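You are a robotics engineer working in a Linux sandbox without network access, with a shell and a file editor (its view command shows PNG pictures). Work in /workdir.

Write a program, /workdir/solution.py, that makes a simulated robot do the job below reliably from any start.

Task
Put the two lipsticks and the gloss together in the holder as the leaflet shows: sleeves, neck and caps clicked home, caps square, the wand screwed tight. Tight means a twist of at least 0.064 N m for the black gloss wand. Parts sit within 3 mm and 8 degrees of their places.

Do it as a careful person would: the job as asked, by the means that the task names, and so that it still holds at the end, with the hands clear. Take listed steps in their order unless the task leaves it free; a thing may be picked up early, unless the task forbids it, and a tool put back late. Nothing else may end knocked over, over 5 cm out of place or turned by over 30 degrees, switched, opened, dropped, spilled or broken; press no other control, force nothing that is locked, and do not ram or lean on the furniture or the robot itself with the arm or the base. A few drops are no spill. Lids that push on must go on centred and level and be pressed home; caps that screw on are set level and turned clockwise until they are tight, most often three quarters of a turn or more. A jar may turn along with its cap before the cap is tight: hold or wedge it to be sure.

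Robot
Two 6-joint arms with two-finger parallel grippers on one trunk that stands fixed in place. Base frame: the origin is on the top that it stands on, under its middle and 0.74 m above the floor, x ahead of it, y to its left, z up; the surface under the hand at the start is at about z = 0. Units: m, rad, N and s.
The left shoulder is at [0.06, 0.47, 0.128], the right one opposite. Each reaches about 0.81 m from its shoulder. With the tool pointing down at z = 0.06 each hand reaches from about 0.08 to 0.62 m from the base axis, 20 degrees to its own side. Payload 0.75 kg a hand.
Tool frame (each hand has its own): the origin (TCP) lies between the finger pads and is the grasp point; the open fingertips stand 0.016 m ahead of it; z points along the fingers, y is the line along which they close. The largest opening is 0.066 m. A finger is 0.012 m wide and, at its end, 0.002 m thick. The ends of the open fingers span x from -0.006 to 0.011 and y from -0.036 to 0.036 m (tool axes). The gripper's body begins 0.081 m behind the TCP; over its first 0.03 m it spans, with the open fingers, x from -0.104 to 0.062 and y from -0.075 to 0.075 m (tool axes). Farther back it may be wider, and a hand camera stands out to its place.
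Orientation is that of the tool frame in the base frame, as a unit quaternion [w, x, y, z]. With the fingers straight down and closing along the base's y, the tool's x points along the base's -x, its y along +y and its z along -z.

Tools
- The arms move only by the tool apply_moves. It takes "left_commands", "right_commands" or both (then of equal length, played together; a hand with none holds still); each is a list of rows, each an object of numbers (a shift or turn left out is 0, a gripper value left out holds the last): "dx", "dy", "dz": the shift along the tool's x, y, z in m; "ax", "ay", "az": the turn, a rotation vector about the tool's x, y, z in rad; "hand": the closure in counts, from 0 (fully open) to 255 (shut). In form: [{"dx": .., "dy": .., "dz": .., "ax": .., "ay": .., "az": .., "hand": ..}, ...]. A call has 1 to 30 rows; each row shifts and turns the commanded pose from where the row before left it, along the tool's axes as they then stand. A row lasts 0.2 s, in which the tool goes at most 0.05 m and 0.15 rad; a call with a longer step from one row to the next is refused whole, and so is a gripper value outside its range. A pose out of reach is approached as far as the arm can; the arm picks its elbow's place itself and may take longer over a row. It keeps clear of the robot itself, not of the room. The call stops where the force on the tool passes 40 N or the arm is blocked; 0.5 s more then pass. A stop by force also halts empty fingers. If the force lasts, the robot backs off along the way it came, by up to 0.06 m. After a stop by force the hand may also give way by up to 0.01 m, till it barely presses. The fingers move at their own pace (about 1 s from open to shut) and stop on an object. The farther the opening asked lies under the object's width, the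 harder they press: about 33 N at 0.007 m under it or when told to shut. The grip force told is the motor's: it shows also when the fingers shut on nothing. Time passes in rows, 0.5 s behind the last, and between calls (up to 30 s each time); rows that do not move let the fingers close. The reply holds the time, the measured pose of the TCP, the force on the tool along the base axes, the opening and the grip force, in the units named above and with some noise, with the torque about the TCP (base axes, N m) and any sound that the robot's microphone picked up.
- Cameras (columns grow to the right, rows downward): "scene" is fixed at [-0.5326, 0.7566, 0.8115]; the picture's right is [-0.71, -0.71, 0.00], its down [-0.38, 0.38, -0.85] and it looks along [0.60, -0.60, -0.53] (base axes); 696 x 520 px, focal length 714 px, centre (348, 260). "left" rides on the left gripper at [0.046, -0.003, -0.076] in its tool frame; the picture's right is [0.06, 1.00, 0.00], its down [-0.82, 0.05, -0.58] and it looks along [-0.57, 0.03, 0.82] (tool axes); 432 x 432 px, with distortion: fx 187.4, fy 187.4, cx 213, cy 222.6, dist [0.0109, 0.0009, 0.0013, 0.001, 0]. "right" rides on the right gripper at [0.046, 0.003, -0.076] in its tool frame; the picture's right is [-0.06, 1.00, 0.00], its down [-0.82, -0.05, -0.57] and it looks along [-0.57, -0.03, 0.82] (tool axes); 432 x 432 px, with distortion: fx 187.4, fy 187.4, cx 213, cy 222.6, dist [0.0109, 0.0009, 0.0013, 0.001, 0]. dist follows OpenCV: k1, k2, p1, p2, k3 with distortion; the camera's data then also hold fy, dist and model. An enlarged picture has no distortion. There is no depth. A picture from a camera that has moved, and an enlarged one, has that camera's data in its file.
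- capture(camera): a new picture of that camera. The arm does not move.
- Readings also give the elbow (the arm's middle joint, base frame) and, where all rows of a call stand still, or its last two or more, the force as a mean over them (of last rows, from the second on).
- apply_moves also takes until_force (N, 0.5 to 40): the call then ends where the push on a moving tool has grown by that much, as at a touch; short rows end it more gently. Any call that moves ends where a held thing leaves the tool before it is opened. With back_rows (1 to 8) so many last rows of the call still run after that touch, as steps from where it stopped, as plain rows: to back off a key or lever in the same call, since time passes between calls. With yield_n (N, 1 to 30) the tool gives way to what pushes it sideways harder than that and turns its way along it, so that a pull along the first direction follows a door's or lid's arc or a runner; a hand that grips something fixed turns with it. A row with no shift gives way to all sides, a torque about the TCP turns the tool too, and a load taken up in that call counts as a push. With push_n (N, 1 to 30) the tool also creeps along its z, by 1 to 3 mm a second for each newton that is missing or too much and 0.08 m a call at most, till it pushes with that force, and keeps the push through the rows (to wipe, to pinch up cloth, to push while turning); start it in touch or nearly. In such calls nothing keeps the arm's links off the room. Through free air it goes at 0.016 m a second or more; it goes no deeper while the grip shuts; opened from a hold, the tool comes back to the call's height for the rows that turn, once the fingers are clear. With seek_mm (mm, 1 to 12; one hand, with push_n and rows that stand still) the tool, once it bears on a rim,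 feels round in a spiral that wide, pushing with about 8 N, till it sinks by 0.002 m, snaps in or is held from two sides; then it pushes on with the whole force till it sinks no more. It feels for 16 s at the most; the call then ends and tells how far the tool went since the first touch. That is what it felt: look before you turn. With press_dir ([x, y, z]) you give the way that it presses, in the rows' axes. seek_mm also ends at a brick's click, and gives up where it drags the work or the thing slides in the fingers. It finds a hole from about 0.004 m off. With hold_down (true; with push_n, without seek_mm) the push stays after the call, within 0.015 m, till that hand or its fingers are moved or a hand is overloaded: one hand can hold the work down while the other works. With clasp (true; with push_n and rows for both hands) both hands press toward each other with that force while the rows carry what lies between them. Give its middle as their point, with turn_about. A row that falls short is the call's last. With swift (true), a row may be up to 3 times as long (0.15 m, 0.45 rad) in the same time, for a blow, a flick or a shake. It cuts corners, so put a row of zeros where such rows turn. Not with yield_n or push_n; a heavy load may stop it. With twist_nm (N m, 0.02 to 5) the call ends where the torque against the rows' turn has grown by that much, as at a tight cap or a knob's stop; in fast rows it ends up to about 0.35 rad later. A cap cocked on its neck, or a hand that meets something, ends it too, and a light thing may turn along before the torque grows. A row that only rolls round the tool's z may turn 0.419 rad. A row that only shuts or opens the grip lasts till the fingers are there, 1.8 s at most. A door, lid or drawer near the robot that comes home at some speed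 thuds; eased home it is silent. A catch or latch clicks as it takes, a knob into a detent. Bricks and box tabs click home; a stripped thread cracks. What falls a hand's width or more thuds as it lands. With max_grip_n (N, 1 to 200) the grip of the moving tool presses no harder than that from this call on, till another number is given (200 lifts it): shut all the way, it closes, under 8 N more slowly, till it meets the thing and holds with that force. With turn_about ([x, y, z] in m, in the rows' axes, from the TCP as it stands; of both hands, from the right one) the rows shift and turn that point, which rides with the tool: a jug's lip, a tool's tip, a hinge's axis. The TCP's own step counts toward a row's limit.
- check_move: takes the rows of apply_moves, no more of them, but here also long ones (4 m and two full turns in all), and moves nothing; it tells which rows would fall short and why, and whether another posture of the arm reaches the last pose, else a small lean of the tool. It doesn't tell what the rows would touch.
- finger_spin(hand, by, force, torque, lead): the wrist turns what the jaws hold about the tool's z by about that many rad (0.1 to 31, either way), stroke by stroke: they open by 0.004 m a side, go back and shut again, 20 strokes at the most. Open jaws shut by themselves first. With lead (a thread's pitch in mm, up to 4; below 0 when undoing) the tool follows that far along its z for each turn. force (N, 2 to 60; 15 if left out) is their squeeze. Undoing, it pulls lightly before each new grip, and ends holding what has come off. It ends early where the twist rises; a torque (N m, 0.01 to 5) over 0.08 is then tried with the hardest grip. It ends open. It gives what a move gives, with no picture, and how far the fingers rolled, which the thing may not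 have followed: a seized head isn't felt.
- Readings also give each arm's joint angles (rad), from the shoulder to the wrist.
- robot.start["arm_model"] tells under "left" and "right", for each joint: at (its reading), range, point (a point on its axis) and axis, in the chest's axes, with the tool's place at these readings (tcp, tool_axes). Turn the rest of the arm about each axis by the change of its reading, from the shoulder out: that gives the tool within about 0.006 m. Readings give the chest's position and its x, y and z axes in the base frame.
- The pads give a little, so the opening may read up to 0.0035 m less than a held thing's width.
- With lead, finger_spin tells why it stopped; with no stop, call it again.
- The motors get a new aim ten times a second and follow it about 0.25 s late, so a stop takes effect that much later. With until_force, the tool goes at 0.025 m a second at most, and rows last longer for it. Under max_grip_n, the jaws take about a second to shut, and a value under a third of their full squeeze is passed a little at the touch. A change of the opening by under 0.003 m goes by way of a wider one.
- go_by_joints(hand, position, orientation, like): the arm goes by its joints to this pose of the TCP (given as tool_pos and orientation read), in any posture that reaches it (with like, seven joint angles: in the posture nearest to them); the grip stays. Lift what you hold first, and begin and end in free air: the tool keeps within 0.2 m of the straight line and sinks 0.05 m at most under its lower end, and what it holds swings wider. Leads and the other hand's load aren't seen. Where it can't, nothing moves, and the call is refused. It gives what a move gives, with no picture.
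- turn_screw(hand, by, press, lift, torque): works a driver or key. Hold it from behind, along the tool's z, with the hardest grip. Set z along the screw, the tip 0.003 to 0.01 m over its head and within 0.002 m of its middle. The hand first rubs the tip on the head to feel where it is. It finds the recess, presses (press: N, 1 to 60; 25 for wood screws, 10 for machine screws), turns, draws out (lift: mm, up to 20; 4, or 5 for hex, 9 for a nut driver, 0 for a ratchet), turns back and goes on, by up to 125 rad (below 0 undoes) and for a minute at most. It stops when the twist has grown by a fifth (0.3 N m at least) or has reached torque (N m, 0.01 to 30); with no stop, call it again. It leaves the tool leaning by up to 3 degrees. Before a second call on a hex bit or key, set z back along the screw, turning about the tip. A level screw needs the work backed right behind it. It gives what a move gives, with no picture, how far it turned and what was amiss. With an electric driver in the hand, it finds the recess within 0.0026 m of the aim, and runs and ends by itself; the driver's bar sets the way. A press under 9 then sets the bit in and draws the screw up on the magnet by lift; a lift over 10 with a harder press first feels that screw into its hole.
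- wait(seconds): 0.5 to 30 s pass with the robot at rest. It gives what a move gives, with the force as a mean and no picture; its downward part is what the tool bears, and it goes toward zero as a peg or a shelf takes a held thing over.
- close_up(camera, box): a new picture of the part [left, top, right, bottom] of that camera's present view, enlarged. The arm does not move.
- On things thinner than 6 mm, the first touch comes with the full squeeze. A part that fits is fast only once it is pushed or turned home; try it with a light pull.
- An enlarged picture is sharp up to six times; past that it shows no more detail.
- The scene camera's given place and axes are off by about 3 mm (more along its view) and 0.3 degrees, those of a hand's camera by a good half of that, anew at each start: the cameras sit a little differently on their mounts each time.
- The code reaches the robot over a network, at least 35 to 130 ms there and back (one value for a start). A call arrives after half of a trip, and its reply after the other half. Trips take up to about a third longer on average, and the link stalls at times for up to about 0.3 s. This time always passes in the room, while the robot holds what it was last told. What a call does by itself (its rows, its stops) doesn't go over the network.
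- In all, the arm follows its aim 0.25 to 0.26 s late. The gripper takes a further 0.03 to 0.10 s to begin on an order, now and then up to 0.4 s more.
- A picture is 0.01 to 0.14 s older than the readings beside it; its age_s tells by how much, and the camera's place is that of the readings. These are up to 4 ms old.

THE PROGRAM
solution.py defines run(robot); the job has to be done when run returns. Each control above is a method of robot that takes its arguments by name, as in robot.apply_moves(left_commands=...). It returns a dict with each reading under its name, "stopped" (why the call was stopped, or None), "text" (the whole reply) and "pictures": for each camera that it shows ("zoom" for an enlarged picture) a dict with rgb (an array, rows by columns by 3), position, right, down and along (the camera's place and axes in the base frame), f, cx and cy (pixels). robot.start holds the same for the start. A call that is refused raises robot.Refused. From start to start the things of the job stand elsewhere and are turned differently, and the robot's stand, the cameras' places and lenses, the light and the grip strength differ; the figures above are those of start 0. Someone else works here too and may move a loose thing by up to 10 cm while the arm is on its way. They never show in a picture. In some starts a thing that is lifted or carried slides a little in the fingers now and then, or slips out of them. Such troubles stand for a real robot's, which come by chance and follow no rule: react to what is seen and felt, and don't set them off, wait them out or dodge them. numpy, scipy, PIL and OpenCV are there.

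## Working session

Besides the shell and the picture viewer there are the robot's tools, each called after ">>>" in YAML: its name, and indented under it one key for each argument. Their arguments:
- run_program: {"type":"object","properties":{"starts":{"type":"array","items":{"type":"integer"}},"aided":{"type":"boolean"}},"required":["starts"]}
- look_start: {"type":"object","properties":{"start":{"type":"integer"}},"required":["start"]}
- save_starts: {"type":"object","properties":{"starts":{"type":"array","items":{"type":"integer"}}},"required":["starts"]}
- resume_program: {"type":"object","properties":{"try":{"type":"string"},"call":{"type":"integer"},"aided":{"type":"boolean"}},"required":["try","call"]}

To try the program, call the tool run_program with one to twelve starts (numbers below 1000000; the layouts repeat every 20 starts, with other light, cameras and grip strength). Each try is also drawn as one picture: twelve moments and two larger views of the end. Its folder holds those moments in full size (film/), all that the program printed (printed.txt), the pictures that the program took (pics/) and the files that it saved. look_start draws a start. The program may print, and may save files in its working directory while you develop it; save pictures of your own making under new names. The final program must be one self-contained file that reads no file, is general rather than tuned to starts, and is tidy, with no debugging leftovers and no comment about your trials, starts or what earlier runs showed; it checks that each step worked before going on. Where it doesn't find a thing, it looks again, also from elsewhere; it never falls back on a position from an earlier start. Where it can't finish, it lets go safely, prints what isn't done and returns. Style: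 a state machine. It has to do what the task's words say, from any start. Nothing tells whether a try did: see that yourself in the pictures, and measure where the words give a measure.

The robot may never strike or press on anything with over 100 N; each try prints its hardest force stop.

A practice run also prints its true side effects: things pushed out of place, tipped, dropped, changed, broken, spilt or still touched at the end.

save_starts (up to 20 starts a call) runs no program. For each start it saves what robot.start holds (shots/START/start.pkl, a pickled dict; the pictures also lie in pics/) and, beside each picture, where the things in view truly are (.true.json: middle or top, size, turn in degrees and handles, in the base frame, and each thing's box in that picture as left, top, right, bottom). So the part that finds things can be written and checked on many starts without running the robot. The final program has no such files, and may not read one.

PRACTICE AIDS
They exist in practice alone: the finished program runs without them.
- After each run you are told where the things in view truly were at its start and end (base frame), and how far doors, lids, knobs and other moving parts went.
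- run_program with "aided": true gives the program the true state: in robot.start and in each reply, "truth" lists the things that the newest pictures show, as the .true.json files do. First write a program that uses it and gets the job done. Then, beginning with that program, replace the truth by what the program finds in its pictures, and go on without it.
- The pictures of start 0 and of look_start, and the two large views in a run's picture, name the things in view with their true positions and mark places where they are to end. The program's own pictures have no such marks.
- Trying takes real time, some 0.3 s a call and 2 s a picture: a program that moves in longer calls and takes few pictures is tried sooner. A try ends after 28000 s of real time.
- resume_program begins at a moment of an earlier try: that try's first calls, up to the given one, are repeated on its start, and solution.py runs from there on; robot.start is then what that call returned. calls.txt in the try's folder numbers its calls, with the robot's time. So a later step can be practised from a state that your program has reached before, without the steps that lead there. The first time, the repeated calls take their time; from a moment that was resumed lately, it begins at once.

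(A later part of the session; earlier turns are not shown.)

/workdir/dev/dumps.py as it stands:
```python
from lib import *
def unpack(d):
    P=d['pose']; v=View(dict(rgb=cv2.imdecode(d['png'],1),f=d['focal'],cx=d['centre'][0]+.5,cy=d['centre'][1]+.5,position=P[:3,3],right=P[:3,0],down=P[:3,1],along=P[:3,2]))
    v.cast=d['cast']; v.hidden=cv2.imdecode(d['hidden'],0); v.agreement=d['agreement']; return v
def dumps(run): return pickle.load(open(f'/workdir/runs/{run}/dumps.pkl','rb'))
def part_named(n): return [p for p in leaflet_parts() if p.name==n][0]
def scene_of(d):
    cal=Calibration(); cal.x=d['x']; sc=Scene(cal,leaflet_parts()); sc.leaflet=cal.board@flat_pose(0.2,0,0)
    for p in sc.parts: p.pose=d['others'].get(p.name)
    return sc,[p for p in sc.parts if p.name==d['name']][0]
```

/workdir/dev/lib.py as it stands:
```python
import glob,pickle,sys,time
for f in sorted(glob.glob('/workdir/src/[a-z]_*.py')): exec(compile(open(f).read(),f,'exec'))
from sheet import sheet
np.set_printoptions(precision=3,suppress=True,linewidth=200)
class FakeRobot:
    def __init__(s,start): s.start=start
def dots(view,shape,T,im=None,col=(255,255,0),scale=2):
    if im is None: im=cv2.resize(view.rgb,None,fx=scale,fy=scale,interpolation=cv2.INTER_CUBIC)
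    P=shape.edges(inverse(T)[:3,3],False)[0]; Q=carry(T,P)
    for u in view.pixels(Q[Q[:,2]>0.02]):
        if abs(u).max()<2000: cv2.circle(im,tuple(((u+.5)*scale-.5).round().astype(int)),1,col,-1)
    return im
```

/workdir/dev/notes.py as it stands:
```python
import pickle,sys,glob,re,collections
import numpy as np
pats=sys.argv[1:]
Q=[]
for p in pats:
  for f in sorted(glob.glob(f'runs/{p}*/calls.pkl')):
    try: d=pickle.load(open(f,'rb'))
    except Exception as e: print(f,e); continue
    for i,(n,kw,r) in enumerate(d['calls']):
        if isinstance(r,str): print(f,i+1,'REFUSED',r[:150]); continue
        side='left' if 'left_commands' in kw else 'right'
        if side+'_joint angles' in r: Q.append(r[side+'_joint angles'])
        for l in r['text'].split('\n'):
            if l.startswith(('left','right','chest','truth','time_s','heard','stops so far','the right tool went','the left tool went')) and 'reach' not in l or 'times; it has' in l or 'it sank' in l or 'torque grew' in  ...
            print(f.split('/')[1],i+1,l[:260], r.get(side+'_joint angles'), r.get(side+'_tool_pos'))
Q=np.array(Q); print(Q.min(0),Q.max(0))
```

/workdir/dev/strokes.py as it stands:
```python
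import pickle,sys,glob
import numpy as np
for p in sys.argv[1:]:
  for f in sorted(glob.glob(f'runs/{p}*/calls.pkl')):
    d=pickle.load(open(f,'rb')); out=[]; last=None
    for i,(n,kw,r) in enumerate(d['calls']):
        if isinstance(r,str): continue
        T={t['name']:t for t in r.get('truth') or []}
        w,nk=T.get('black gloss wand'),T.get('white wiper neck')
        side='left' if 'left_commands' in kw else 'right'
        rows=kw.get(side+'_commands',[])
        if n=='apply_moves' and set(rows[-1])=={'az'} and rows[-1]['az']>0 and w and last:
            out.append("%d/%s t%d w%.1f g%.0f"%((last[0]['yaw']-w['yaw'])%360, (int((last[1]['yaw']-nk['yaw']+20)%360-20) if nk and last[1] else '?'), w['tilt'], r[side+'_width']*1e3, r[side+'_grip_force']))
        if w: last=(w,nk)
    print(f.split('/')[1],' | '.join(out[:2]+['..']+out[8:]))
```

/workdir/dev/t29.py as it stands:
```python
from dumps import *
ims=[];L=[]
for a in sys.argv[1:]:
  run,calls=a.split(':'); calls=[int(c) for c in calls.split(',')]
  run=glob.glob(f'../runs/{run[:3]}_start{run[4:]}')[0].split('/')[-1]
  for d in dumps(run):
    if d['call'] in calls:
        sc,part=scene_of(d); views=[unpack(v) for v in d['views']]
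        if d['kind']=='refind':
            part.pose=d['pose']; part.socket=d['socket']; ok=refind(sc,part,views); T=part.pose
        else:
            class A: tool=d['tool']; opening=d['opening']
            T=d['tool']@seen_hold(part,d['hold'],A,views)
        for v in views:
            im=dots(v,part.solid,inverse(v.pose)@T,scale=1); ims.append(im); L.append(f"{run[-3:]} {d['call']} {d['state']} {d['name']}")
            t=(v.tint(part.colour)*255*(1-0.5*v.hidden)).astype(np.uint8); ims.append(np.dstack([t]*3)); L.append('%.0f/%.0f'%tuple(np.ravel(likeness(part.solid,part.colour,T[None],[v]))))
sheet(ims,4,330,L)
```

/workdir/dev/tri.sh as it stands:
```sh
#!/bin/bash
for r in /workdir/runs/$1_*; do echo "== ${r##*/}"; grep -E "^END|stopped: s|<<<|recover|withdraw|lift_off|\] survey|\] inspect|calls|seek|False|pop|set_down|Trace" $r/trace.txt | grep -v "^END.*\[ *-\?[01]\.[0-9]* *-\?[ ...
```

```bash
cd /workdir; dev/tri.sh 051; grep thread runs/051*/trace.txt | cut -c6-; python3 dev/strokes.py 051; python3 dev/notes.py 051 | cut -c1-250
```

```text
== 051_start540
[199 t281] inspect garnet bullet
[215 t303] set_down garnet bullet
[239 t342] set_down garnet bullet
END gloss wand [ 0.  0. -4.] 0 -21.0
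calls 562 cpu 73.978441559
== 051_start541
[99 t145] inspect gloss tube
[118 t190] set_down gloss tube
     seek -1 5 s [ 1.1  1.7 -0.7] 'went: [-0.0004, -0.0006, -0.0109]']
END gloss wand [-0.3 -0.1 -4. ] 0 -31.0
calls 513 cpu 74.063772631
== 051_start544
[74 t121] inspect petal case
[80 t134] inspect petal case
     refind True score 0.49 shift [ 1.1 -1.3  0.2] [393.1 235.   11.7] tilt 90 | true tilt 90 err [ 0.9 -2.3  0.7] <<< agree [20  0  0]
[98 t165] set_down petal case
     seek -1 4 s [0.  0.3 0.2] 'went: [-0.0003, -0.0005, -0.0104]']
     seek -1 8 s [4.2 0.8 0.8] 'went: [0.0033, -0.0012, -0.0198]']
[246 t347] inspect petal bullet
END gloss wand [-0.3  0.  -4. ] 0 -166.0
calls 559 cpu 75.500301085
== 051_start545
     seek -1 2 s [ 0.6 -0.3 -1.4] 'went: [-0.0001, 0.0003, -0.0103]']
[249 t318] inspect garnet cap
     refind True score 0.48 shift [2.5 0.6 1.7] [269.6 297.5  13.1] tilt 90 | true tilt 90 err [1.9 0.1 2.1] <<< agree [20  0 82]
[274 t369] set_down garnet cap
END gloss wand [-0.1 -0.  -4. ] 0 -14.0
calls 521 cpu 71.766320604
== 051_start555
[47 t63] inspect garnet case
[51 t98] inspect garnet case
[70 t130] set_down garnet case
[91 t174] set_down garnet case
     seek -1 3 s [ 0.3  0.2 -0.7] 'went: [0.0001, 0.0004, -0.0106]']
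[240 t357] inspect garnet bullet
[261 t400] set_down garnet bullet
[413 t587] set_down wiper neck
[438 t626] set_down wiper neck
END gloss wand [-0.2 -0.  -4. ] 0 -24.0
calls 609 cpu 83.542403333
== 051_start556
[214 t268] inspect petal bullet
[334 t400] set_down wiper neck
[356 t429] set_down wiper neck
END gloss wand [-0.3  0.  -4. ] 0 -34.0
calls 530 cpu 71.714795909
051_start540/trace.txt:     thread wand [0. 0. 0.] t0 y57.0 neck [0. 0. 0.] t0 y167.0 diff 250
051_start540/trace.txt:     thread wand [ 0.  0. -4.] t0 y-21.0 neck [0. 0. 0.] t0 y89.0 diff 250
051_start541/trace.txt:     thread wand [-0.3 -0.1  0. ] t0 y67.0 neck [-0.3 -0.1  0. ] t0 y-11.0 diff 78
051_start541/trace.txt:     thread wand [-0.3 -0.1 -4. ] t0 y-31.0 neck [-0.3 -0.1  0. ] t0 y-108.0 diff 77
051_start544/trace.txt:     thread wand [-0.3  0.   0. ] t0 y65.0 neck [-0.3  0.   0. ] t0 y174.0 diff 251
051_start544/trace.txt:     thread wand [-0.3  0.  -4. ] t0 y-69.0 neck [-0.3  0.   0. ] t0 y39.0 diff 252
051_start544/trace.txt:     thread wand [-0.3  0.  -4. ] t0 y-166.0 neck [-0.3  0.   0. ] t0 y-57.0 diff 251
051_start545/trace.txt:     thread wand [-0.1 -0.   0. ] t0 y65.0 neck [-0.1 -0.   0. ] t0 y95.0 diff 330
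051_start545/trace.txt:     thread wand [-0.1 -0.  -4. ] t0 y-14.0 neck [-0.1 -0.   0. ] t0 y15.0 diff 331
051_start555/trace.txt:     thread wand [-0.2 -0.   0. ] t0 y60.0 neck [-0.2 -0.   0. ] t0 y-39.0 diff 99
051_start555/trace.txt:     thread wand [-0.2 -0.  -4. ] t0 y-24.0 neck [-0.2 -0.   0. ] t0 y-122.0 diff 98
051_start556/trace.txt:     thread wand [-0.3  0.   0. ] t0 y75.0 neck [-0.3  0.   0. ] t0 y-120.0 diff 195
051_start556/trace.txt:     thread wand [-0.3  0.  -4. ] t0 y-34.0 neck [-0.3  0.   0. ] t0 y131.0 diff 195
051_start540 68/3 t0 w18.3 g4 | 69/1 t1 w18.1 g5 | .. | 68/1 t0 w18.5 g6 | 69/1 t0 w18.1 g6 | 42/6 t0 w18.2 g3 | 44/31 t0 w18.0 g14 | 6/6 t0 w17.6 g14 | 34/35 t1 w17.6 g12
051_start541 68/2 t1 w18.3 g4 | 68/1 t1 w18.4 g4 | .. | 68/1 t1 w18.1 g7 | 68/1 t1 w18.3 g4 | 42/9 t1 w18.3 g4 | 51/37 t1 w17.9 g14 | 6/7 t0 w17.6 g13 | 44/44 t0 w17.6 g15
051_start544 68/1 t0 w18.6 g6 | 68/1 t0 w18.6 g4 | .. | 68/1 t1 w18.3 g4 | 68/1 t1 w18.1 g4 | 41/9 t0 w18.1 g4 | 47/33 t0 w18.0 g14 | 55/55 t0 w17.8 g16 | 39/39 t0 w17.8 g16 | 10/10 t0 w18.5 g4 | 7/6 t0 w18.3 g3 | 38/37 t1 w17.6 g16 | 4/3 t0 w17.9 g16 | 41/40 t0 w17.7 g16
051_start545 68/2 t1 w18.5 g5 | 68/0 t0 w18.6 g4 | .. | 68/0 t0 w18.2 g4 | 69/0 t1 w18.4 g4 | 40/7 t1 w18.4 g4 | 49/33 t0 w17.9 g14 | 3/3 t0 w18.1 g12 | 35/35 t1 w17.7 g13
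051_start555 68/2 t0 w18.4 g5 | 69/1 t1 w18.3 g5 | .. | 69/1 t0 w18.3 g6 | 69/1 t1 w18.5 g5 | 38/6 t2 w18.2 g4 | 46/32 t0 w18.0 g13 | 4/4 t0 w17.8 g12 | 41/41 t0 w17.4 g15
051_start556 68/2 t1 w18.2 g4 | 68/1 t0 w18.2 g4 | .. | 68/1 t0 w18.0 g4 | 68/1 t0 w18.1 g4 | 49/10 t0 w18.7 g3 | 44/36 t0 w17.8 g13 | 23/23 t1 w17.4 g16 | 40/40 t1 w17.5 g16
[-0.188 -0.532  0.     0.621 -0.99   0.494 -2.704] [1.854 0.902 0.    2.635 1.578 1.92  2.735]
```

>>> run_program:
  starts: [567,572,574,578,579,562]
  aided: true

```text
start 567: the program ran to its end; ended at 831 s after 619 calls; force stops 0; side effects: none; picture: runs/052_start567/film.png
truly, at the start (base frame, m): garnet lipstick case middle [0.058, 0.113, 0.012], turned 101.0 degrees; garnet lipstick bullet middle [0.413, -0.034, 0.026], turned 68.0 degrees; petal lipstick case middle [0.208, 0.284, 0.011], turned -30.0 degrees; petal lipstick bullet middle [0.336, -0.129, 0.026], turned 134.0 degrees; coral gloss tube middle [0.376, -0.057, 0.041], turned -11.0 degrees; gold twist sleeve middle [0.122, 0.081, 0.024], turned -146.0 degrees; garnet lipstick cap middle [0.134, -0.06, 0.011], turned 91.0 degrees; silver twist sleeve middle [0.223, -0.112, 0.032], turned 9.0 degrees; petal lipstick cap middle [0.188, 0.179, 0.034], turned 160.0 degrees; white wiper neck middle [0.404, 0.014, 0.019], turned 113.0 degrees; black gloss wand middle [0.38, -0.225, 0.06], turned 90.0 degrees; steel lipstick holder middle [0.29, -0.01, 0.019], turned -90.0 degrees; green work board middle [0.3, -0.01, 0.035], turned -90.0 degrees; lip set leaflet middle [0.543, -0.011, 0.133], turned -87.0 degrees; white wash cloth middle [0.255, -0.442, 0.019]
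truly, at the end (base frame, m): garnet lipstick case middle [0.29, 0.048, 0.03], turned 180.0 degrees; petal lipstick case middle [0.29, -0.01, 0.03], turned 180.0 degrees; petal lipstick bullet middle [0.29, -0.01, 0.07], turned 94.0 degrees; coral gloss tube middle [0.29, -0.068, 0.051], turned -91.0 degrees; garnet lipstick cap middle [0.29, 0.048, 0.068], turned 180.0 degrees; silver twist sleeve middle [0.29, -0.01, 0.048], turned -51.0 degrees; petal lipstick cap middle [0.29, -0.01, 0.068], turned -89.0 degrees; black gloss wand middle [0.29, -0.068, 0.078], turned -30.0 degrees; white wash cloth middle [0.255, -0.442, 0.019]; lilac tray middle [0.39, -0.705, 0.018], turned -90.0 degrees
The set is together.

start 572: the program ran to its end; ended at 740 s after 558 calls; force stops 0; side effects: none; picture: runs/052_start572/film.png
truly, at the start (base frame, m): garnet lipstick case middle [0.161, -0.11, 0.011], turned -66.0 degrees; garnet lipstick bullet middle [0.362, -0.08, 0.026], turned -10.0 degrees; petal lipstick case middle [0.374, -0.008, 0.02], turned -29.0 degrees; petal lipstick bullet middle [0.187, 0.07, 0.026], turned -175.0 degrees; coral gloss tube middle [0.152, -0.223, 0.033], turned -18.0 degrees; gold twist sleeve middle [0.281, 0.272, 0.024], turned -74.0 degrees; garnet lipstick cap middle [0.207, 0.033, 0.034], turned -151.0 degrees; silver twist sleeve middle [0.152, -0.06, 0.008], turned 90.0 degrees; petal lipstick cap middle [0.406, 0.158, 0.034], turned -127.0 degrees; white wiper neck middle [0.126, -0.12, 0.011], turned -114.0 degrees; black gloss wand middle [0.38, -0.225, 0.06], turned 90.0 degrees; steel lipstick holder middle [0.29, -0.01, 0.019], turned -90.0 degrees; green work board middle [0.3, -0.01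, 0.035], turned -90.0 degrees; lip set leaflet middle [0.543, -0.046, 0.133], turned -93.0 degrees; white wash cloth middle [0.255, -0.442, 0.019]
truly, at the end (base frame, m): garnet lipstick case middle [0.29, 0.048, 0.03], turned -180.0 degrees; garnet lipstick bullet middle [0.29, 0.048, 0.07], turned -39.0 degrees; petal lipstick case middle [0.29, -0.01, 0.03], turned -90.0 degrees; coral gloss tube middle [0.29, -0.068, 0.051], turned -92.0 degrees; gold twist sleeve middle [0.29, 0.048, 0.048], turned -39.0 degrees; garnet lipstick cap middle [0.29, 0.048, 0.068], turned -90.0 degrees; petal lipstick cap middle [0.29, -0.01, 0.068], turned -89.0 degrees; white wiper neck middle [0.29, -0.068, 0.087], turned 78.0 degrees; black gloss wand middle [0.29, -0.068, 0.078], turned -32.0 degrees; white wash cloth middle [0.255, -0.442, 0.019]; lilac tray middle [0.39, -0.705, 0.018], turned -90.0 degrees; lip set leaflet middle [0.543, -0.046, 0.133], turned -93.0 degrees
The set is together.

start 574: the program ran to its end; ended at 696 s after 555 calls; force stops 1, the hardest at 40 N; side effects: none; picture: runs/052_start574/film.png
truly, at the start (base frame, m): garnet lipstick case middle [0.275, 0.0, 0.02], turned 57.0 degrees; garnet lipstick bullet middle [0.311, -0.32, 0.018], turned -53.0 degrees; petal lipstick case middle [0.425, 0.116, 0.02], turned 124.0 degrees; petal lipstick bullet middle [0.429, -0.002, 0.026], turned -38.0 degrees; coral gloss tube middle [0.183, -0.258, 0.01], turned -75.0 degrees; gold twist sleeve middle [0.383, 0.215, 0.032], turned 49.0 degrees; garnet lipstick cap middle [0.202, -0.005, 0.026], turned -35.0 degrees; silver twist sleeve middle [0.248, -0.061, 0.032], turned -63.0 degrees; petal lipstick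 cap middle [0.494, 0.117, 0.017], turned 90.0 degrees; white wiper neck middle [0.125, -0.27, 0.011], turned -19.0 degrees; black gloss wand middle [0.43, -0.225, 0.06], turned 90.0 degrees; steel lipstick holder middle [0.34, -0.01, 0.019], turned -90.0 degrees; green work board middle [0.35, -0.01, 0.035], turned -90.0 degrees; lip set leaflet middle [0.615, 0.03, 0.133], turned -89.0 degrees; white wash cloth middle [0.305, -0.442, 0.019]
truly, at the end (base frame, m): garnet lipstick case middle [0.341, 0.048, 0.03], turned 90.0 degrees; petal lipstick case middle [0.341, -0.01, 0.03], turned 180.0 degrees; petal lipstick bullet middle [0.34, -0.01, 0.07], turned 3.0 degrees; coral gloss tube middle [0.34, -0.068, 0.051], turned -2.0 degrees; gold twist sleeve middle [0.341, 0.048, 0.048], turned 92.0 degrees; garnet lipstick cap middle [0.341, 0.048, 0.068], turned 0.0 degrees; silver twist sleeve middle [0.341, -0.01, 0.048], turned -124.0 degrees; petal lipstick cap middle [0.341, -0.01, 0.068], turned 90.0 degrees; black gloss wand middle [0.34, -0.068, 0.078], turned -53.0 degrees; white wash cloth middle [0.305, -0.442, 0.019]; lilac tray middle [0.44, -0.705, 0.018], turned -90.0 degrees; lip set leaflet middle [0.615, 0.03, 0.133], turned -89.0 degrees
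The set is together.

start 578: the program ran to its end; ended at 671 s after 498 calls; force stops 0; side effects: none; picture: runs/052_start578/film.png
truly, at the start (base frame, m): garnet lipstick case middle [0.306, 0.243, 0.02], turned -98.0 degrees; garnet lipstick bullet middle [0.271, -0.253, 0.026], turned -108.0 degrees; petal lipstick case middle [0.166, 0.148, 0.015], turned -87.0 degrees; petal lipstick bullet middle [0.446, -0.275, 0.018], turned -104.0 degrees; coral gloss tube middle [0.354, -0.152, 0.041], turned -156.0 degrees; gold twist sleeve middle [0.401, 0.243, 0.032], turned 83.0 degrees; garnet lipstick cap middle [0.278, -0.154, 0.034], turned 92.0 degrees; silver twist sleeve middle [0.122, 0.055, 0.024], turned -149.0 degrees; petal lipstick cap middle [0.265, 0.187, 0.034], turned -37.0 degrees; white wiper neck middle [0.216, -0.093, 0.019], turned -178.0 degrees; black gloss wand middle [0.38, -0.225, 0.06], turned 90.0 degrees; steel lipstick holder middle [0.29, -0.01, 0.019], turned -90.0 degrees; green work board middle [0.3, -0.01, 0.035], turned -90.0 degrees; lip set leaflet middle [0.536, -0.02, 0.133], turned -89.0 degrees; white wash cloth middle [0.255, -0.442, 0.019]
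truly, at the end (base frame, m): garnet lipstick case middle [0.29, 0.048, 0.03], turned 0.0 degrees; petal lipstick case middle [0.29, -0.01, 0.03], turned 90.0 degrees; coral gloss tube middle [0.29, -0.068, 0.051], turned 178.0 degrees; gold twist sleeve middle [0.29, 0.048, 0.048], turned 104.0 degrees; garnet lipstick cap middle [0.29, 0.048, 0.068], turned -180.0 degrees; petal lipstick cap middle [0.29, -0.01, 0.068], turned 0.0 degrees; white wiper neck middle [0.29, -0.068, 0.087], turned 37.0 degrees; black gloss wand middle [0.29, -0.068, 0.078], turned -30.0 degrees; white wash cloth middle [0.255, -0.442, 0.019]
The set is together.

start 579: the program ran to its end; ended at 915 s after 696 calls; force stops 0; side effects: none; picture: runs/052_start579/film.png
truly, at the start (base frame, m): garnet lipstick case middle [0.13, -0.015, 0.012], turned 164.0 degrees; garnet lipstick bullet middle [0.435, -0.077, 0.026], turned 136.0 degrees; petal lipstick case middle [0.249, 0.071, 0.02], turned -161.0 degrees; petal lipstick bullet middle [0.297, -0.296, 0.018], turned -21.0 degrees; coral gloss tube middle [0.348, -0.297, 0.033], turned -21.0 degrees; gold twist sleeve middle [0.389, 0.176, 0.032], turned 28.0 degrees; garnet lipstick cap middle [0.492, -0.036, 0.021], turned 90.0 degrees; silver twist sleeve middle [0.187, 0.024, 0.024], turned 0.0 degrees; petal lipstick cap middle [0.238, -0.047, 0.034], turned 49.0 degrees; white wiper neck middle [0.435, -0.323, 0.011], turned 1.0 degrees; black gloss wand middle [0.43, -0.225, 0.06], turned 90.0 degrees; steel lipstick holder middle [0.34, -0.01, 0.019], turned -90.0 degrees; green work board middle [0.35, -0.01, 0.035], turned -90.0 degrees; white wash cloth middle [0.305, -0.442, 0.019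]; lip set leaflet middle [0.607, -0.025, 0.133], turned -90.0 degrees; lilac tray middle [0.44, -0.705, 0.018], turned -90.0 degrees
truly, at the end (base frame, m): garnet lipstick case middle [0.34, 0.048, 0.03], turned -180.0 degrees; garnet lipstick bullet middle [0.341, 0.048, 0.07], turned 112.0 degrees; petal lipstick case middle [0.34, -0.01, 0.03], turned -90.0 degrees; petal lipstick bullet middle [0.34, -0.01, 0.07], turned -51.0 degrees; coral gloss tube middle [0.34, -0.068, 0.051], turned -92.0 degrees; garnet lipstick cap middle [0.34, 0.048, 0.068], turned 90.0 degrees; silver twist sleeve middle [0.34, -0.01, 0.048], turned -63.0 degrees; petal lipstick cap middle [0.34, -0.01, 0.068], turned -1.0 degrees; black gloss wand middle [0.34, -0.068, 0.078], turned -19.0 degrees; white wash cloth middle [0.305, -0.442, 0.019]
The set is together.

start 562: the program ran to its end; ended at 696 s after 537 calls; force stops 0; side effects: none; picture: runs/052_start562/film.png
truly, at the start (base frame, m): garnet lipstick case middle [0.372, 0.2, 0.02], turned 31.0 degrees; garnet lipstick bullet middle [0.37, -0.122, 0.026], turned 139.0 degrees; petal lipstick case middle [0.127, -0.021, 0.012], turned -28.0 degrees; petal lipstick bullet middle [0.153, 0.103, 0.018], turned -139.0 degrees; coral gloss tube middle [0.438, -0.183, 0.033], turned -152.0 degrees; gold twist sleeve middle [0.386, 0.028, 0.032], turned 132.0 degrees; garnet lipstick cap middle [0.353, 0.107, 0.034], turned 89.0 degrees; silver twist sleeve middle [0.161, 0.231, 0.024], turned -112.0 degrees; petal lipstick cap middle [0.32, 0.252, 0.034], turned 81.0 degrees; white wiper neck middle [0.173, -0.062, 0.011], turned -179.0 degrees; black gloss wand middle [0.38,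 -0.225, 0.06], turned 90.0 degrees; steel lipstick holder middle [0.29, -0.01, 0.019], turned -90.0 degrees; green work board middle [0.3, -0.01, 0.035], turned -90.0 degrees; lip set leaflet middle [0.565, -0.01, 0.133], turned -90.0 degrees; white wash cloth middle [0.255, -0.442, 0.019]
truly, at the end (base frame, m): garnet lipstick case middle [0.29, 0.048, 0.03], turned 0.0 degrees; garnet lipstick bullet middle [0.29, 0.048, 0.07], turned 92.0 degrees; petal lipstick case middle [0.29, -0.01, 0.03], turned 0.0 degrees; coral gloss tube middle [0.29, -0.068, 0.051], turned 88.0 degrees; gold twist sleeve middle [0.29, 0.048, 0.048], turned 179.0 degrees; garnet lipstick cap middle [0.29, 0.048, 0.068], turned 180.0 degrees; petal lipstick cap middle [0.29, -0.01, 0.068], turned 91.0 degrees; black gloss wand middle [0.29, -0.068, 0.078], turned -21.0 degrees; white wash cloth middle [0.255, -0.442, 0.019]
The set is together.
```

```bash
cd /workdir; dev/tri.sh 052; grep thread runs/052*/trace.txt | awk '{print $1, $NF}' | cut -c10- | tr '\n' ' '; python3 dev/strokes.py 052 | cut -c1-13,85-; python3 dev/notes.py 052 | cut -c1-250
```

```text
== 052_start562
     refind False score -0.18 shift [ 0.   0.  -0.6] [369.7 197.6  20. ] tilt 0 | true tilt 0 err [ 5.9 46.   0. ] <<< yaw err -12 true 34.0 agree [10  0 58]
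[53 t103] survey garnet case
END gloss wand [-0.3 -0.  -4. ] 0 -21.0
calls 537 cpu 105.521521962
== 052_start567
     seek -1 5 s [-0.  -0.2 -0.7] 'went: [-0.0005, 0.0006, -0.0104]']
[74 t130] inspect petal case
[77 t134] inspect petal case
     refind False score -0.07 shift [-0.1 -0.1 -0.7] [203.1 281.6  11. ] tilt 90 | true tilt 90 err [-45.2 -38.1   0. ] <<< agree [ 5  0 98]
[87 t157] survey petal case
[133 t216] inspect petal case
[139 t255] inspect petal case
[156 t281] set_down petal case
     held [134.9  78.7  25.5] tilt 78 | true tilt 90 err [ 0.8  7.9 -4.5] <<<
     held [136.4  68.5  28.6] tilt 90 | true tilt 102 err [-0.7  8.7 -2.4] <<<
[350 t505] set_down garnet cap
[371 t539] set_down garnet cap
END gloss wand [-0.1  0.1 -4. ] 0 -30.0
calls 619 cpu 117.404572693
== 052_start572
[62 t124] set_down garnet case
[192 t284] inspect silver sleeve
[197 t297] inspect silver sleeve
     held [ 102.9 -191.3   39.6] tilt 1 | true tilt 1 err [-0.4 -1.3 -2.4] <<<
[217 t331] set_down silver sleeve
END gloss wand [-0.2 -0.1 -4. ] 0 -32.0
calls 558 cpu 79.445167153
== 052_start574
     seek -1 5 s [ 0.3 -0.4 -0.5] 'went: [-0.0004, 0.0005, -0.0108]']
   #99 apply_moves stopped: stopped in row 5 (left hand): the force on the tool passed its limit at 40 N (the readings are from after the stop); the commanded pose is now
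     seek -1 6 s [ 1.5 -1.4 10.7] 'went: [0.0007, 0.0001, -0.0004]', 'stops so far: 1, the hardest at 40 N']
[99 t158] lift_off petal case
[300 t384] inspect petal cap
[303 t387] inspect petal cap
[307 t396] inspect petal cap
[311 t404] inspect petal cap
[332 t436] set_down petal cap
[376 t487] inspect wiper neck
[379 t493] inspect wiper neck
END gloss wand [-0.2  0.  -4. ] 0 -53.0
calls 555 cpu 76.246445941
== 052_start578
     seek -1 5 s [ 0.  -0.4 -0.6] 'went: [-0.0006, 0.0005, -0.0105]']
     seek -1 4 s [ 0.8 -0.8 -0.1] 'went: [-0.0001, 0.0003, -0.0104]']
     seek -1 4 s [ 0.7  0.9 -1.7] 'went: [0.0, 0.0001, -0.0105]']
[214 t320] inspect petal bullet
     seek -1 6 s [ 3.9  2.8 -0.2] 'went: [0.0015, -0.0004, -0.0173]', 'heard: snap']
[311 t439] inspect wiper neck
[317 t452] inspect wiper neck
[320 t455] inspect wiper neck
END gloss wand [-0.1  0.  -4. ] 0 -30.0
calls 498 cpu 73.144195596
== 052_start579
     seek -1 6 s [ 0.1 -0.2 -0.2] 'went: [-0.001, 0.001, -0.0106]']
     seek -1 3 s [ 1.5  1.2 -1. ] 'went: [0.0001, 0.0002, -0.0105]']
[217 t291] inspect petal bullet
[249 t328] survey garnet cap
[295 t383] survey garnet cap
[372 t484] survey garnet cap
[416 t559] inspect garnet cap
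[423 t589] inspect garnet cap
[426 t596] inspect garnet cap
[429 t602] inspect garnet cap
[448 t631] set_down garnet cap
END gloss wand [-0.2  0.  -4. ] 0 -19.0
calls 696 cpu 143.074684625
start562/trace.txt: 307 start562/trace.txt: 306 start567/trace.txt: 355 start567/trace.txt: 355 start572/trace.txt: 250 start572/trace.txt: 250 start574/trace.txt: 120 start574/trace.txt: 120 start578/trace.txt: 293 start578/trace.txt: 293 start579/trace.txt: 67 start579/trace.txt: 67 052_start562 18.6 g4 | 40/7 t1 w18.0 g4 | 47/32 t1 w17.9 g13 | 4/5 t0 w18.0 g13 | 37/36 t0 w17.6 g13
052_start567 18.3 g4 | 48/11 t0 w18.5 g3 | 47/37 t0 w17.5 g15 | 5/5 t1 w17.2 g16 | 35/35 t1 w18.0 g12
052_start572 18.5 g4 | 43/8 t0 w18.2 g4 | 50/38 t0 w17.7 g16 | 5/5 t0 w17.5 g16 | 44/42 t0 w17.7 g15
052_start574 17.9 g6 | 46/9 t1 w18.4 g4 | 50/38 t1 w17.8 g14 | 4/4 t0 w17.6 g16 | 44/44 t0 w17.5 g15
052_start578 18.3 g3 | 46/8 t1 w18.3 g4 | 47/35 t1 w17.5 g13 | 3/4 t1 w17.7 g14 | 40/39 t1 w18.1 g13
052_start579 18.6 g4 | 35/5 t0 w18.7 g4 | 52/35 t0 w18.0 g14 | 3/5 t0 w17.7 g16 | 41/39 t0 w17.7 g15
052_start574 99 stopped in row 5 (left hand): the force on the tool passed its limit at 40 N (the readings are from after the stop); the commanded pose is now the measured one [1.038, 0.824, 0.0, 0.841, -0.003, 1.471, 1.026] [0.3455, -0.0123, 0.0605]
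[-0.059 -0.656  0.     0.62  -1.216  0.49  -2.697] [1.726 0.935 0.    2.613 1.415 2.033 2.73 ]
```

```bash
cd /workdir; F='^ {6,}(travel|move|settle|level|out|stroke)'; awk '/choose garnet cap/{f=1} /choose petal cap/{f=0} f' runs/052_start567/trace.txt | grep -v -E "$F" | cut -c1-190 | head -40; echo; grep -E "garnet cap" runs/052_start579/trace.txt | cut -c1-190 | head -30
```

```text
[333 t482] choose garnet cap
     pick right c0.3 pad [118.3 -60.8   8.4] hd 1 tilt 0 roll -0 op 34 cpu 3
[333 t482] approach garnet cap
     refind True score 0.81 shift [ 0.6 -0.3  1.5] [129.3 -61.   12. ] tilt 90 | true tilt 90 err [0.5 0.2 1. ] agree [ 0  0 70]
     this way by 14
[338 t490] grasp garnet cap
     width 21.5
[342 t496] bring garnet cap
     to right c9.4 pad [135.1  58.2   8.9] hd 90 tilt -0 roll 0 op 30 | hold d[-8.1 -0.  10.8] r[-0.  12.2  0. ]
     held [134.9  78.7  25.5] tilt 78 | true tilt 90 err [ 0.8  7.9 -4.5] <<<
[346 t501] bring garnet cap
     to right c9.4 pad [140.2  49.9   9.9] hd 105 tilt 13 roll -0 op 30 | hold d[-0.   0.   0.2] r[-0.1  0.6 -0.1]
     held [136.4  68.5  28.6] tilt 90 | true tilt 102 err [-0.7  8.7 -2.4] <<<
[350 t505] set_down garnet cap
[356 t512] choose garnet cap
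     pick left c0.2 pad [137.9  58.6  11.3] hd -75 tilt -35 roll -0 op 34 cpu 1
[356 t512] approach garnet cap
     refind True score 0.44 shift [ 1.9 -7.6 -0.4] [137.   61.2  10.6] tilt 90 | true tilt 90 err [ 0.9  1.4 -0.4] agree [  0   0 100]
     this way by 0
[362 t526] grasp garnet cap
     width 21.7
[366 t532] bring garnet cap
     to left c5.1 pad [134.9  78.8  36.1] hd 165 tilt 56 roll 0 op 30 | hold d[ 1.3 -0.2 -1.1] r[ 0.   1.1 -0.3]
     held [136.4  79.2  42.5] tilt 1 | true tilt 0 err [-0.7  0.5 -0.5] yaw err -1 true -14.0
[371 t539] set_down garnet cap
[376 t546] choose garnet cap
     pick left c0.0 pad [135.1  78.8  40. ] hd -105 tilt 0 roll 0 op 34 cpu 1
[376 t546] approach garnet cap
     refind True score 0.60 shift [ 0.8  1.  -0.4] [135.9  79.7  25.1] tilt 0 | true tilt 0 err [ 1.7  1.  -0.9] yaw err 0 true -15.0 agree [25  0 98]
     this way by 57
[381 t555] grasp garnet cap
     width 21.2
[386 t561] bring garnet cap
     to left c0.1 pad [284.7  46.5  82.2] hd -0 tilt 1 roll -0 op 30 | hold d[-0.3 -0.   0.9] r[-0.1  0.7 -0.2]
     held [286.6  47.4 124.5] tilt 1 | true tilt 1 err [-0.5  0.   0.5] yaw err 0 true 0.0
[390 t566] insert garnet cap
   #405 apply_moves stopped: None heard: snap
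[405 t580] press garnet cap
[405 t580] check garnet cap
     refind True score 0.66 shift [-0.  -0.1  0.5] [285.1  46.2  68. ] tilt 0 | true tilt 0 err [ 0.  -0.2 -0. ] yaw err 1 true 0.0 agree [ 0 95 92] [80 83  0]

     garnet cap NONE | true tilt 66 at [495.3 -39.9  21. ] margin 0  
[249 t328] choose garnet cap
[249 t328] survey garnet cap
     garnet cap NONE | true tilt 65 at [495.5 -40.8  21. ] margin 0  
[295 t383] choose garnet cap
[295 t383] survey garnet cap
     garnet cap NONE | true tilt 65 at [495.4 -40.5  21. ] margin 0  
[372 t484] choose garnet cap
[372 t484] survey garnet cap
     garnet cap [495.2 -40.6  20.9] tilt 67 | true tilt 65 err [-0.2 -0.1 -0.1] margin 1 rival 
[416 t559] choose garnet cap
[416 t559] inspect garnet cap
[423 t589] choose garnet cap
[423 t589] inspect garnet cap
[426 t596] choose garnet cap
[426 t596] inspect garnet cap
[429 t602] choose garnet cap
[429 t602] inspect garnet cap
[432 t610] choose garnet cap
[432 t610] approach garnet cap
[437 t618] grasp garnet cap
[444 t626] bring garnet cap
[448 t631] set_down garnet cap
[453 t637] choose garnet cap
[453 t637] approach garnet cap
[460 t653] grasp garnet cap
[466 t660] bring garnet cap
[470 t665] insert garnet cap
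[487 t679] press garnet cap
[488 t680] check garnet cap
```

```bash
cd /workdir; awk '/choose petal case/{f=1} /choose gloss tube/{f=0} f' runs/052_start574/trace.txt | cut -c1-170 | sed -n 12,48p
```

```text
        settle 1 [ 0.5 -0.4 -2.1] [ 0.1  0.1 -0.1]
        settle 1 [ 0.1 -0.  -0.8] [ 0.1  0.1 -0.1]
        move 3 [-0.7  0.5  1.2] [-0.2 -0.1  0.1]
     width 21.7
[88 t141] bring petal case
        travel 19 [-1.1 -1.8  0. ] [ 0. -0. -0.]
     to left c0.4 pad [342.1  -8.9  36.9] hd 0 tilt -1 roll -0 op 30 | hold d[ 0.7 -0.   1.8] r[-0.2 -0.4  0. ]
     held [339.6 -10.8  52. ] tilt 1 | true tilt 0 err [-0.5  0.2  0. ] yaw err 0 true 0.0
[92 t146] insert petal case
        move 2 [-0.5  0.1 -2.5] [ 0.4 -0.  -0.1]
        settle 1 [0.9 0.4 1.6] [-0.2  0.2  0.2]
        settle 1 [-0.7  0.5 -0.1] [-0.1 -0.  -0.1]
        settle 1 [-0.6  0.   0.7] [ 0.1  0.1 -0.1]
         level 10.5 [ 0.6 -1.6 14. ] [5.0, -8.1, 3.9]
         level 6.0 [ 0.4 -1.1 11.6] [5.6, -9.1, 3.7]
   #99 apply_moves stopped: stopped in row 5 (left hand): the force on the tool passed its limit at 40 N (the readings are from after the stop); the commanded pose is now
     seek -1 6 s [ 1.5 -1.4 10.7] ["left joints allow a turn about the tool's z of: [4.014, -1.92]", 'the left tool went since the first touch: [0.0007, 0.0001, -0.0004]'
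[99 t158] lift_off petal case
         out 4.5 [ 0.1 -0.8  3.5] [-3.1, 4.6, -5.7]
         out 9.0 [ 0.2 -0.6  7.9] [-3.6, 5.2, -6.0]
         out 13.5 [ 0.  -0.6 11.4] [-2.6, 3.8, -7.2]
[103 t161] bring petal case
        travel 5 [-1.   1.1 -4.1] [0.7 0.6 0.1]
     to left c0.0 pad [342.   -8.9  37.6] hd 0 tilt -0 roll -0 op 30 | hold d[-0.1  0.   0.7] r[-0.1  0.1 -0. ]
     held [340.   -7.9  49.9] tilt 1 | true tilt 2 err [-0.   0.2 -0.1] yaw err 0 true 0.0
[107 t163] insert petal case
        move 1 [-0.1 -0.2 -0.5] [-0.   0.1 -0.4]
         level 10.5 [ 0.2 -0.1  9.5] [5.8, -11.0, 2.5]
         level 6.0 [ 0.4 -0.6  5.2] [-8.9, 16.4, -1.6]
         level 1.5 [ 0.2 -0.3 -0.6] [6.5, -12.0, 11.3]
         level -3.0 [ 0.3 -0.4 -0.7] [7.2, -13.1, 14.7]
[112 t167] check petal case
        move 4 [-0.4 -0.3 -0.9] [-0.2 -0.1  0.1]
     refind True score 0.61 shift [ 0.2 -0.  -0.1] [341.4  -9.2  29.9] tilt 0 | true tilt 0 err [ 0.4  0.2 -0.1] yaw err 1 true 0.0 agree [ 0 91 98] [80 85  0]
[118 t171] advance petal case
```

```bash
cd /workdir/dev; python3 t29.py 052/567:346,350; ls ../runs/052_start579/pics | wc -l; ls ../runs/052_start579/pics | head -8; cat replay.py | head -40
```

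```text
536
000_left.json
000_left.png
000_right.json
000_right.png
000_scene.json
000_scene.png
003_zoom.json
003_zoom.png
# replays a try's calls offline (only as far as the program makes the same kinds of call)
from lib import *
import os
class Replay:
    class Refused(Exception): pass
    def __init__(s,run):
        s.dir=glob.glob(f'/workdir/runs/{run[:3]}_start{run[4:]}')[0]; C=pickle.load(open(s.dir+'/calls.pkl','rb')); s.start,s.calls,s.k=C['start'],C['calls'],0
        s.pics=sorted(glob.glob(s.dir+'/pics/*_zoom.png')); s.truth={t['name']:t for t in s.start.get('truth',[])}
    def __getattr__(s,name):
        def call(**kw):
            while s.calls[s.k][0]!=name: s.k+=1
            r=s.calls[s.k][2]; s.k+=1
            for t in r.get('truth') or []: s.truth[t['name']]=t
            if name=='close_up':
                n=sum(c[0]=='close_up' for c in s.calls[:s.k])-1
                r=dict(r,pictures=dict(zoom=dict(r['pictures']['zoom'],rgb=cv2.imread(s.pics[n])[...,::-1].copy())))
            return r
        return call
def surveyed(run):
    job=Job(Replay(run)); job.orient(); job.visits[job.survey]+=1; job.survey(); return job
```

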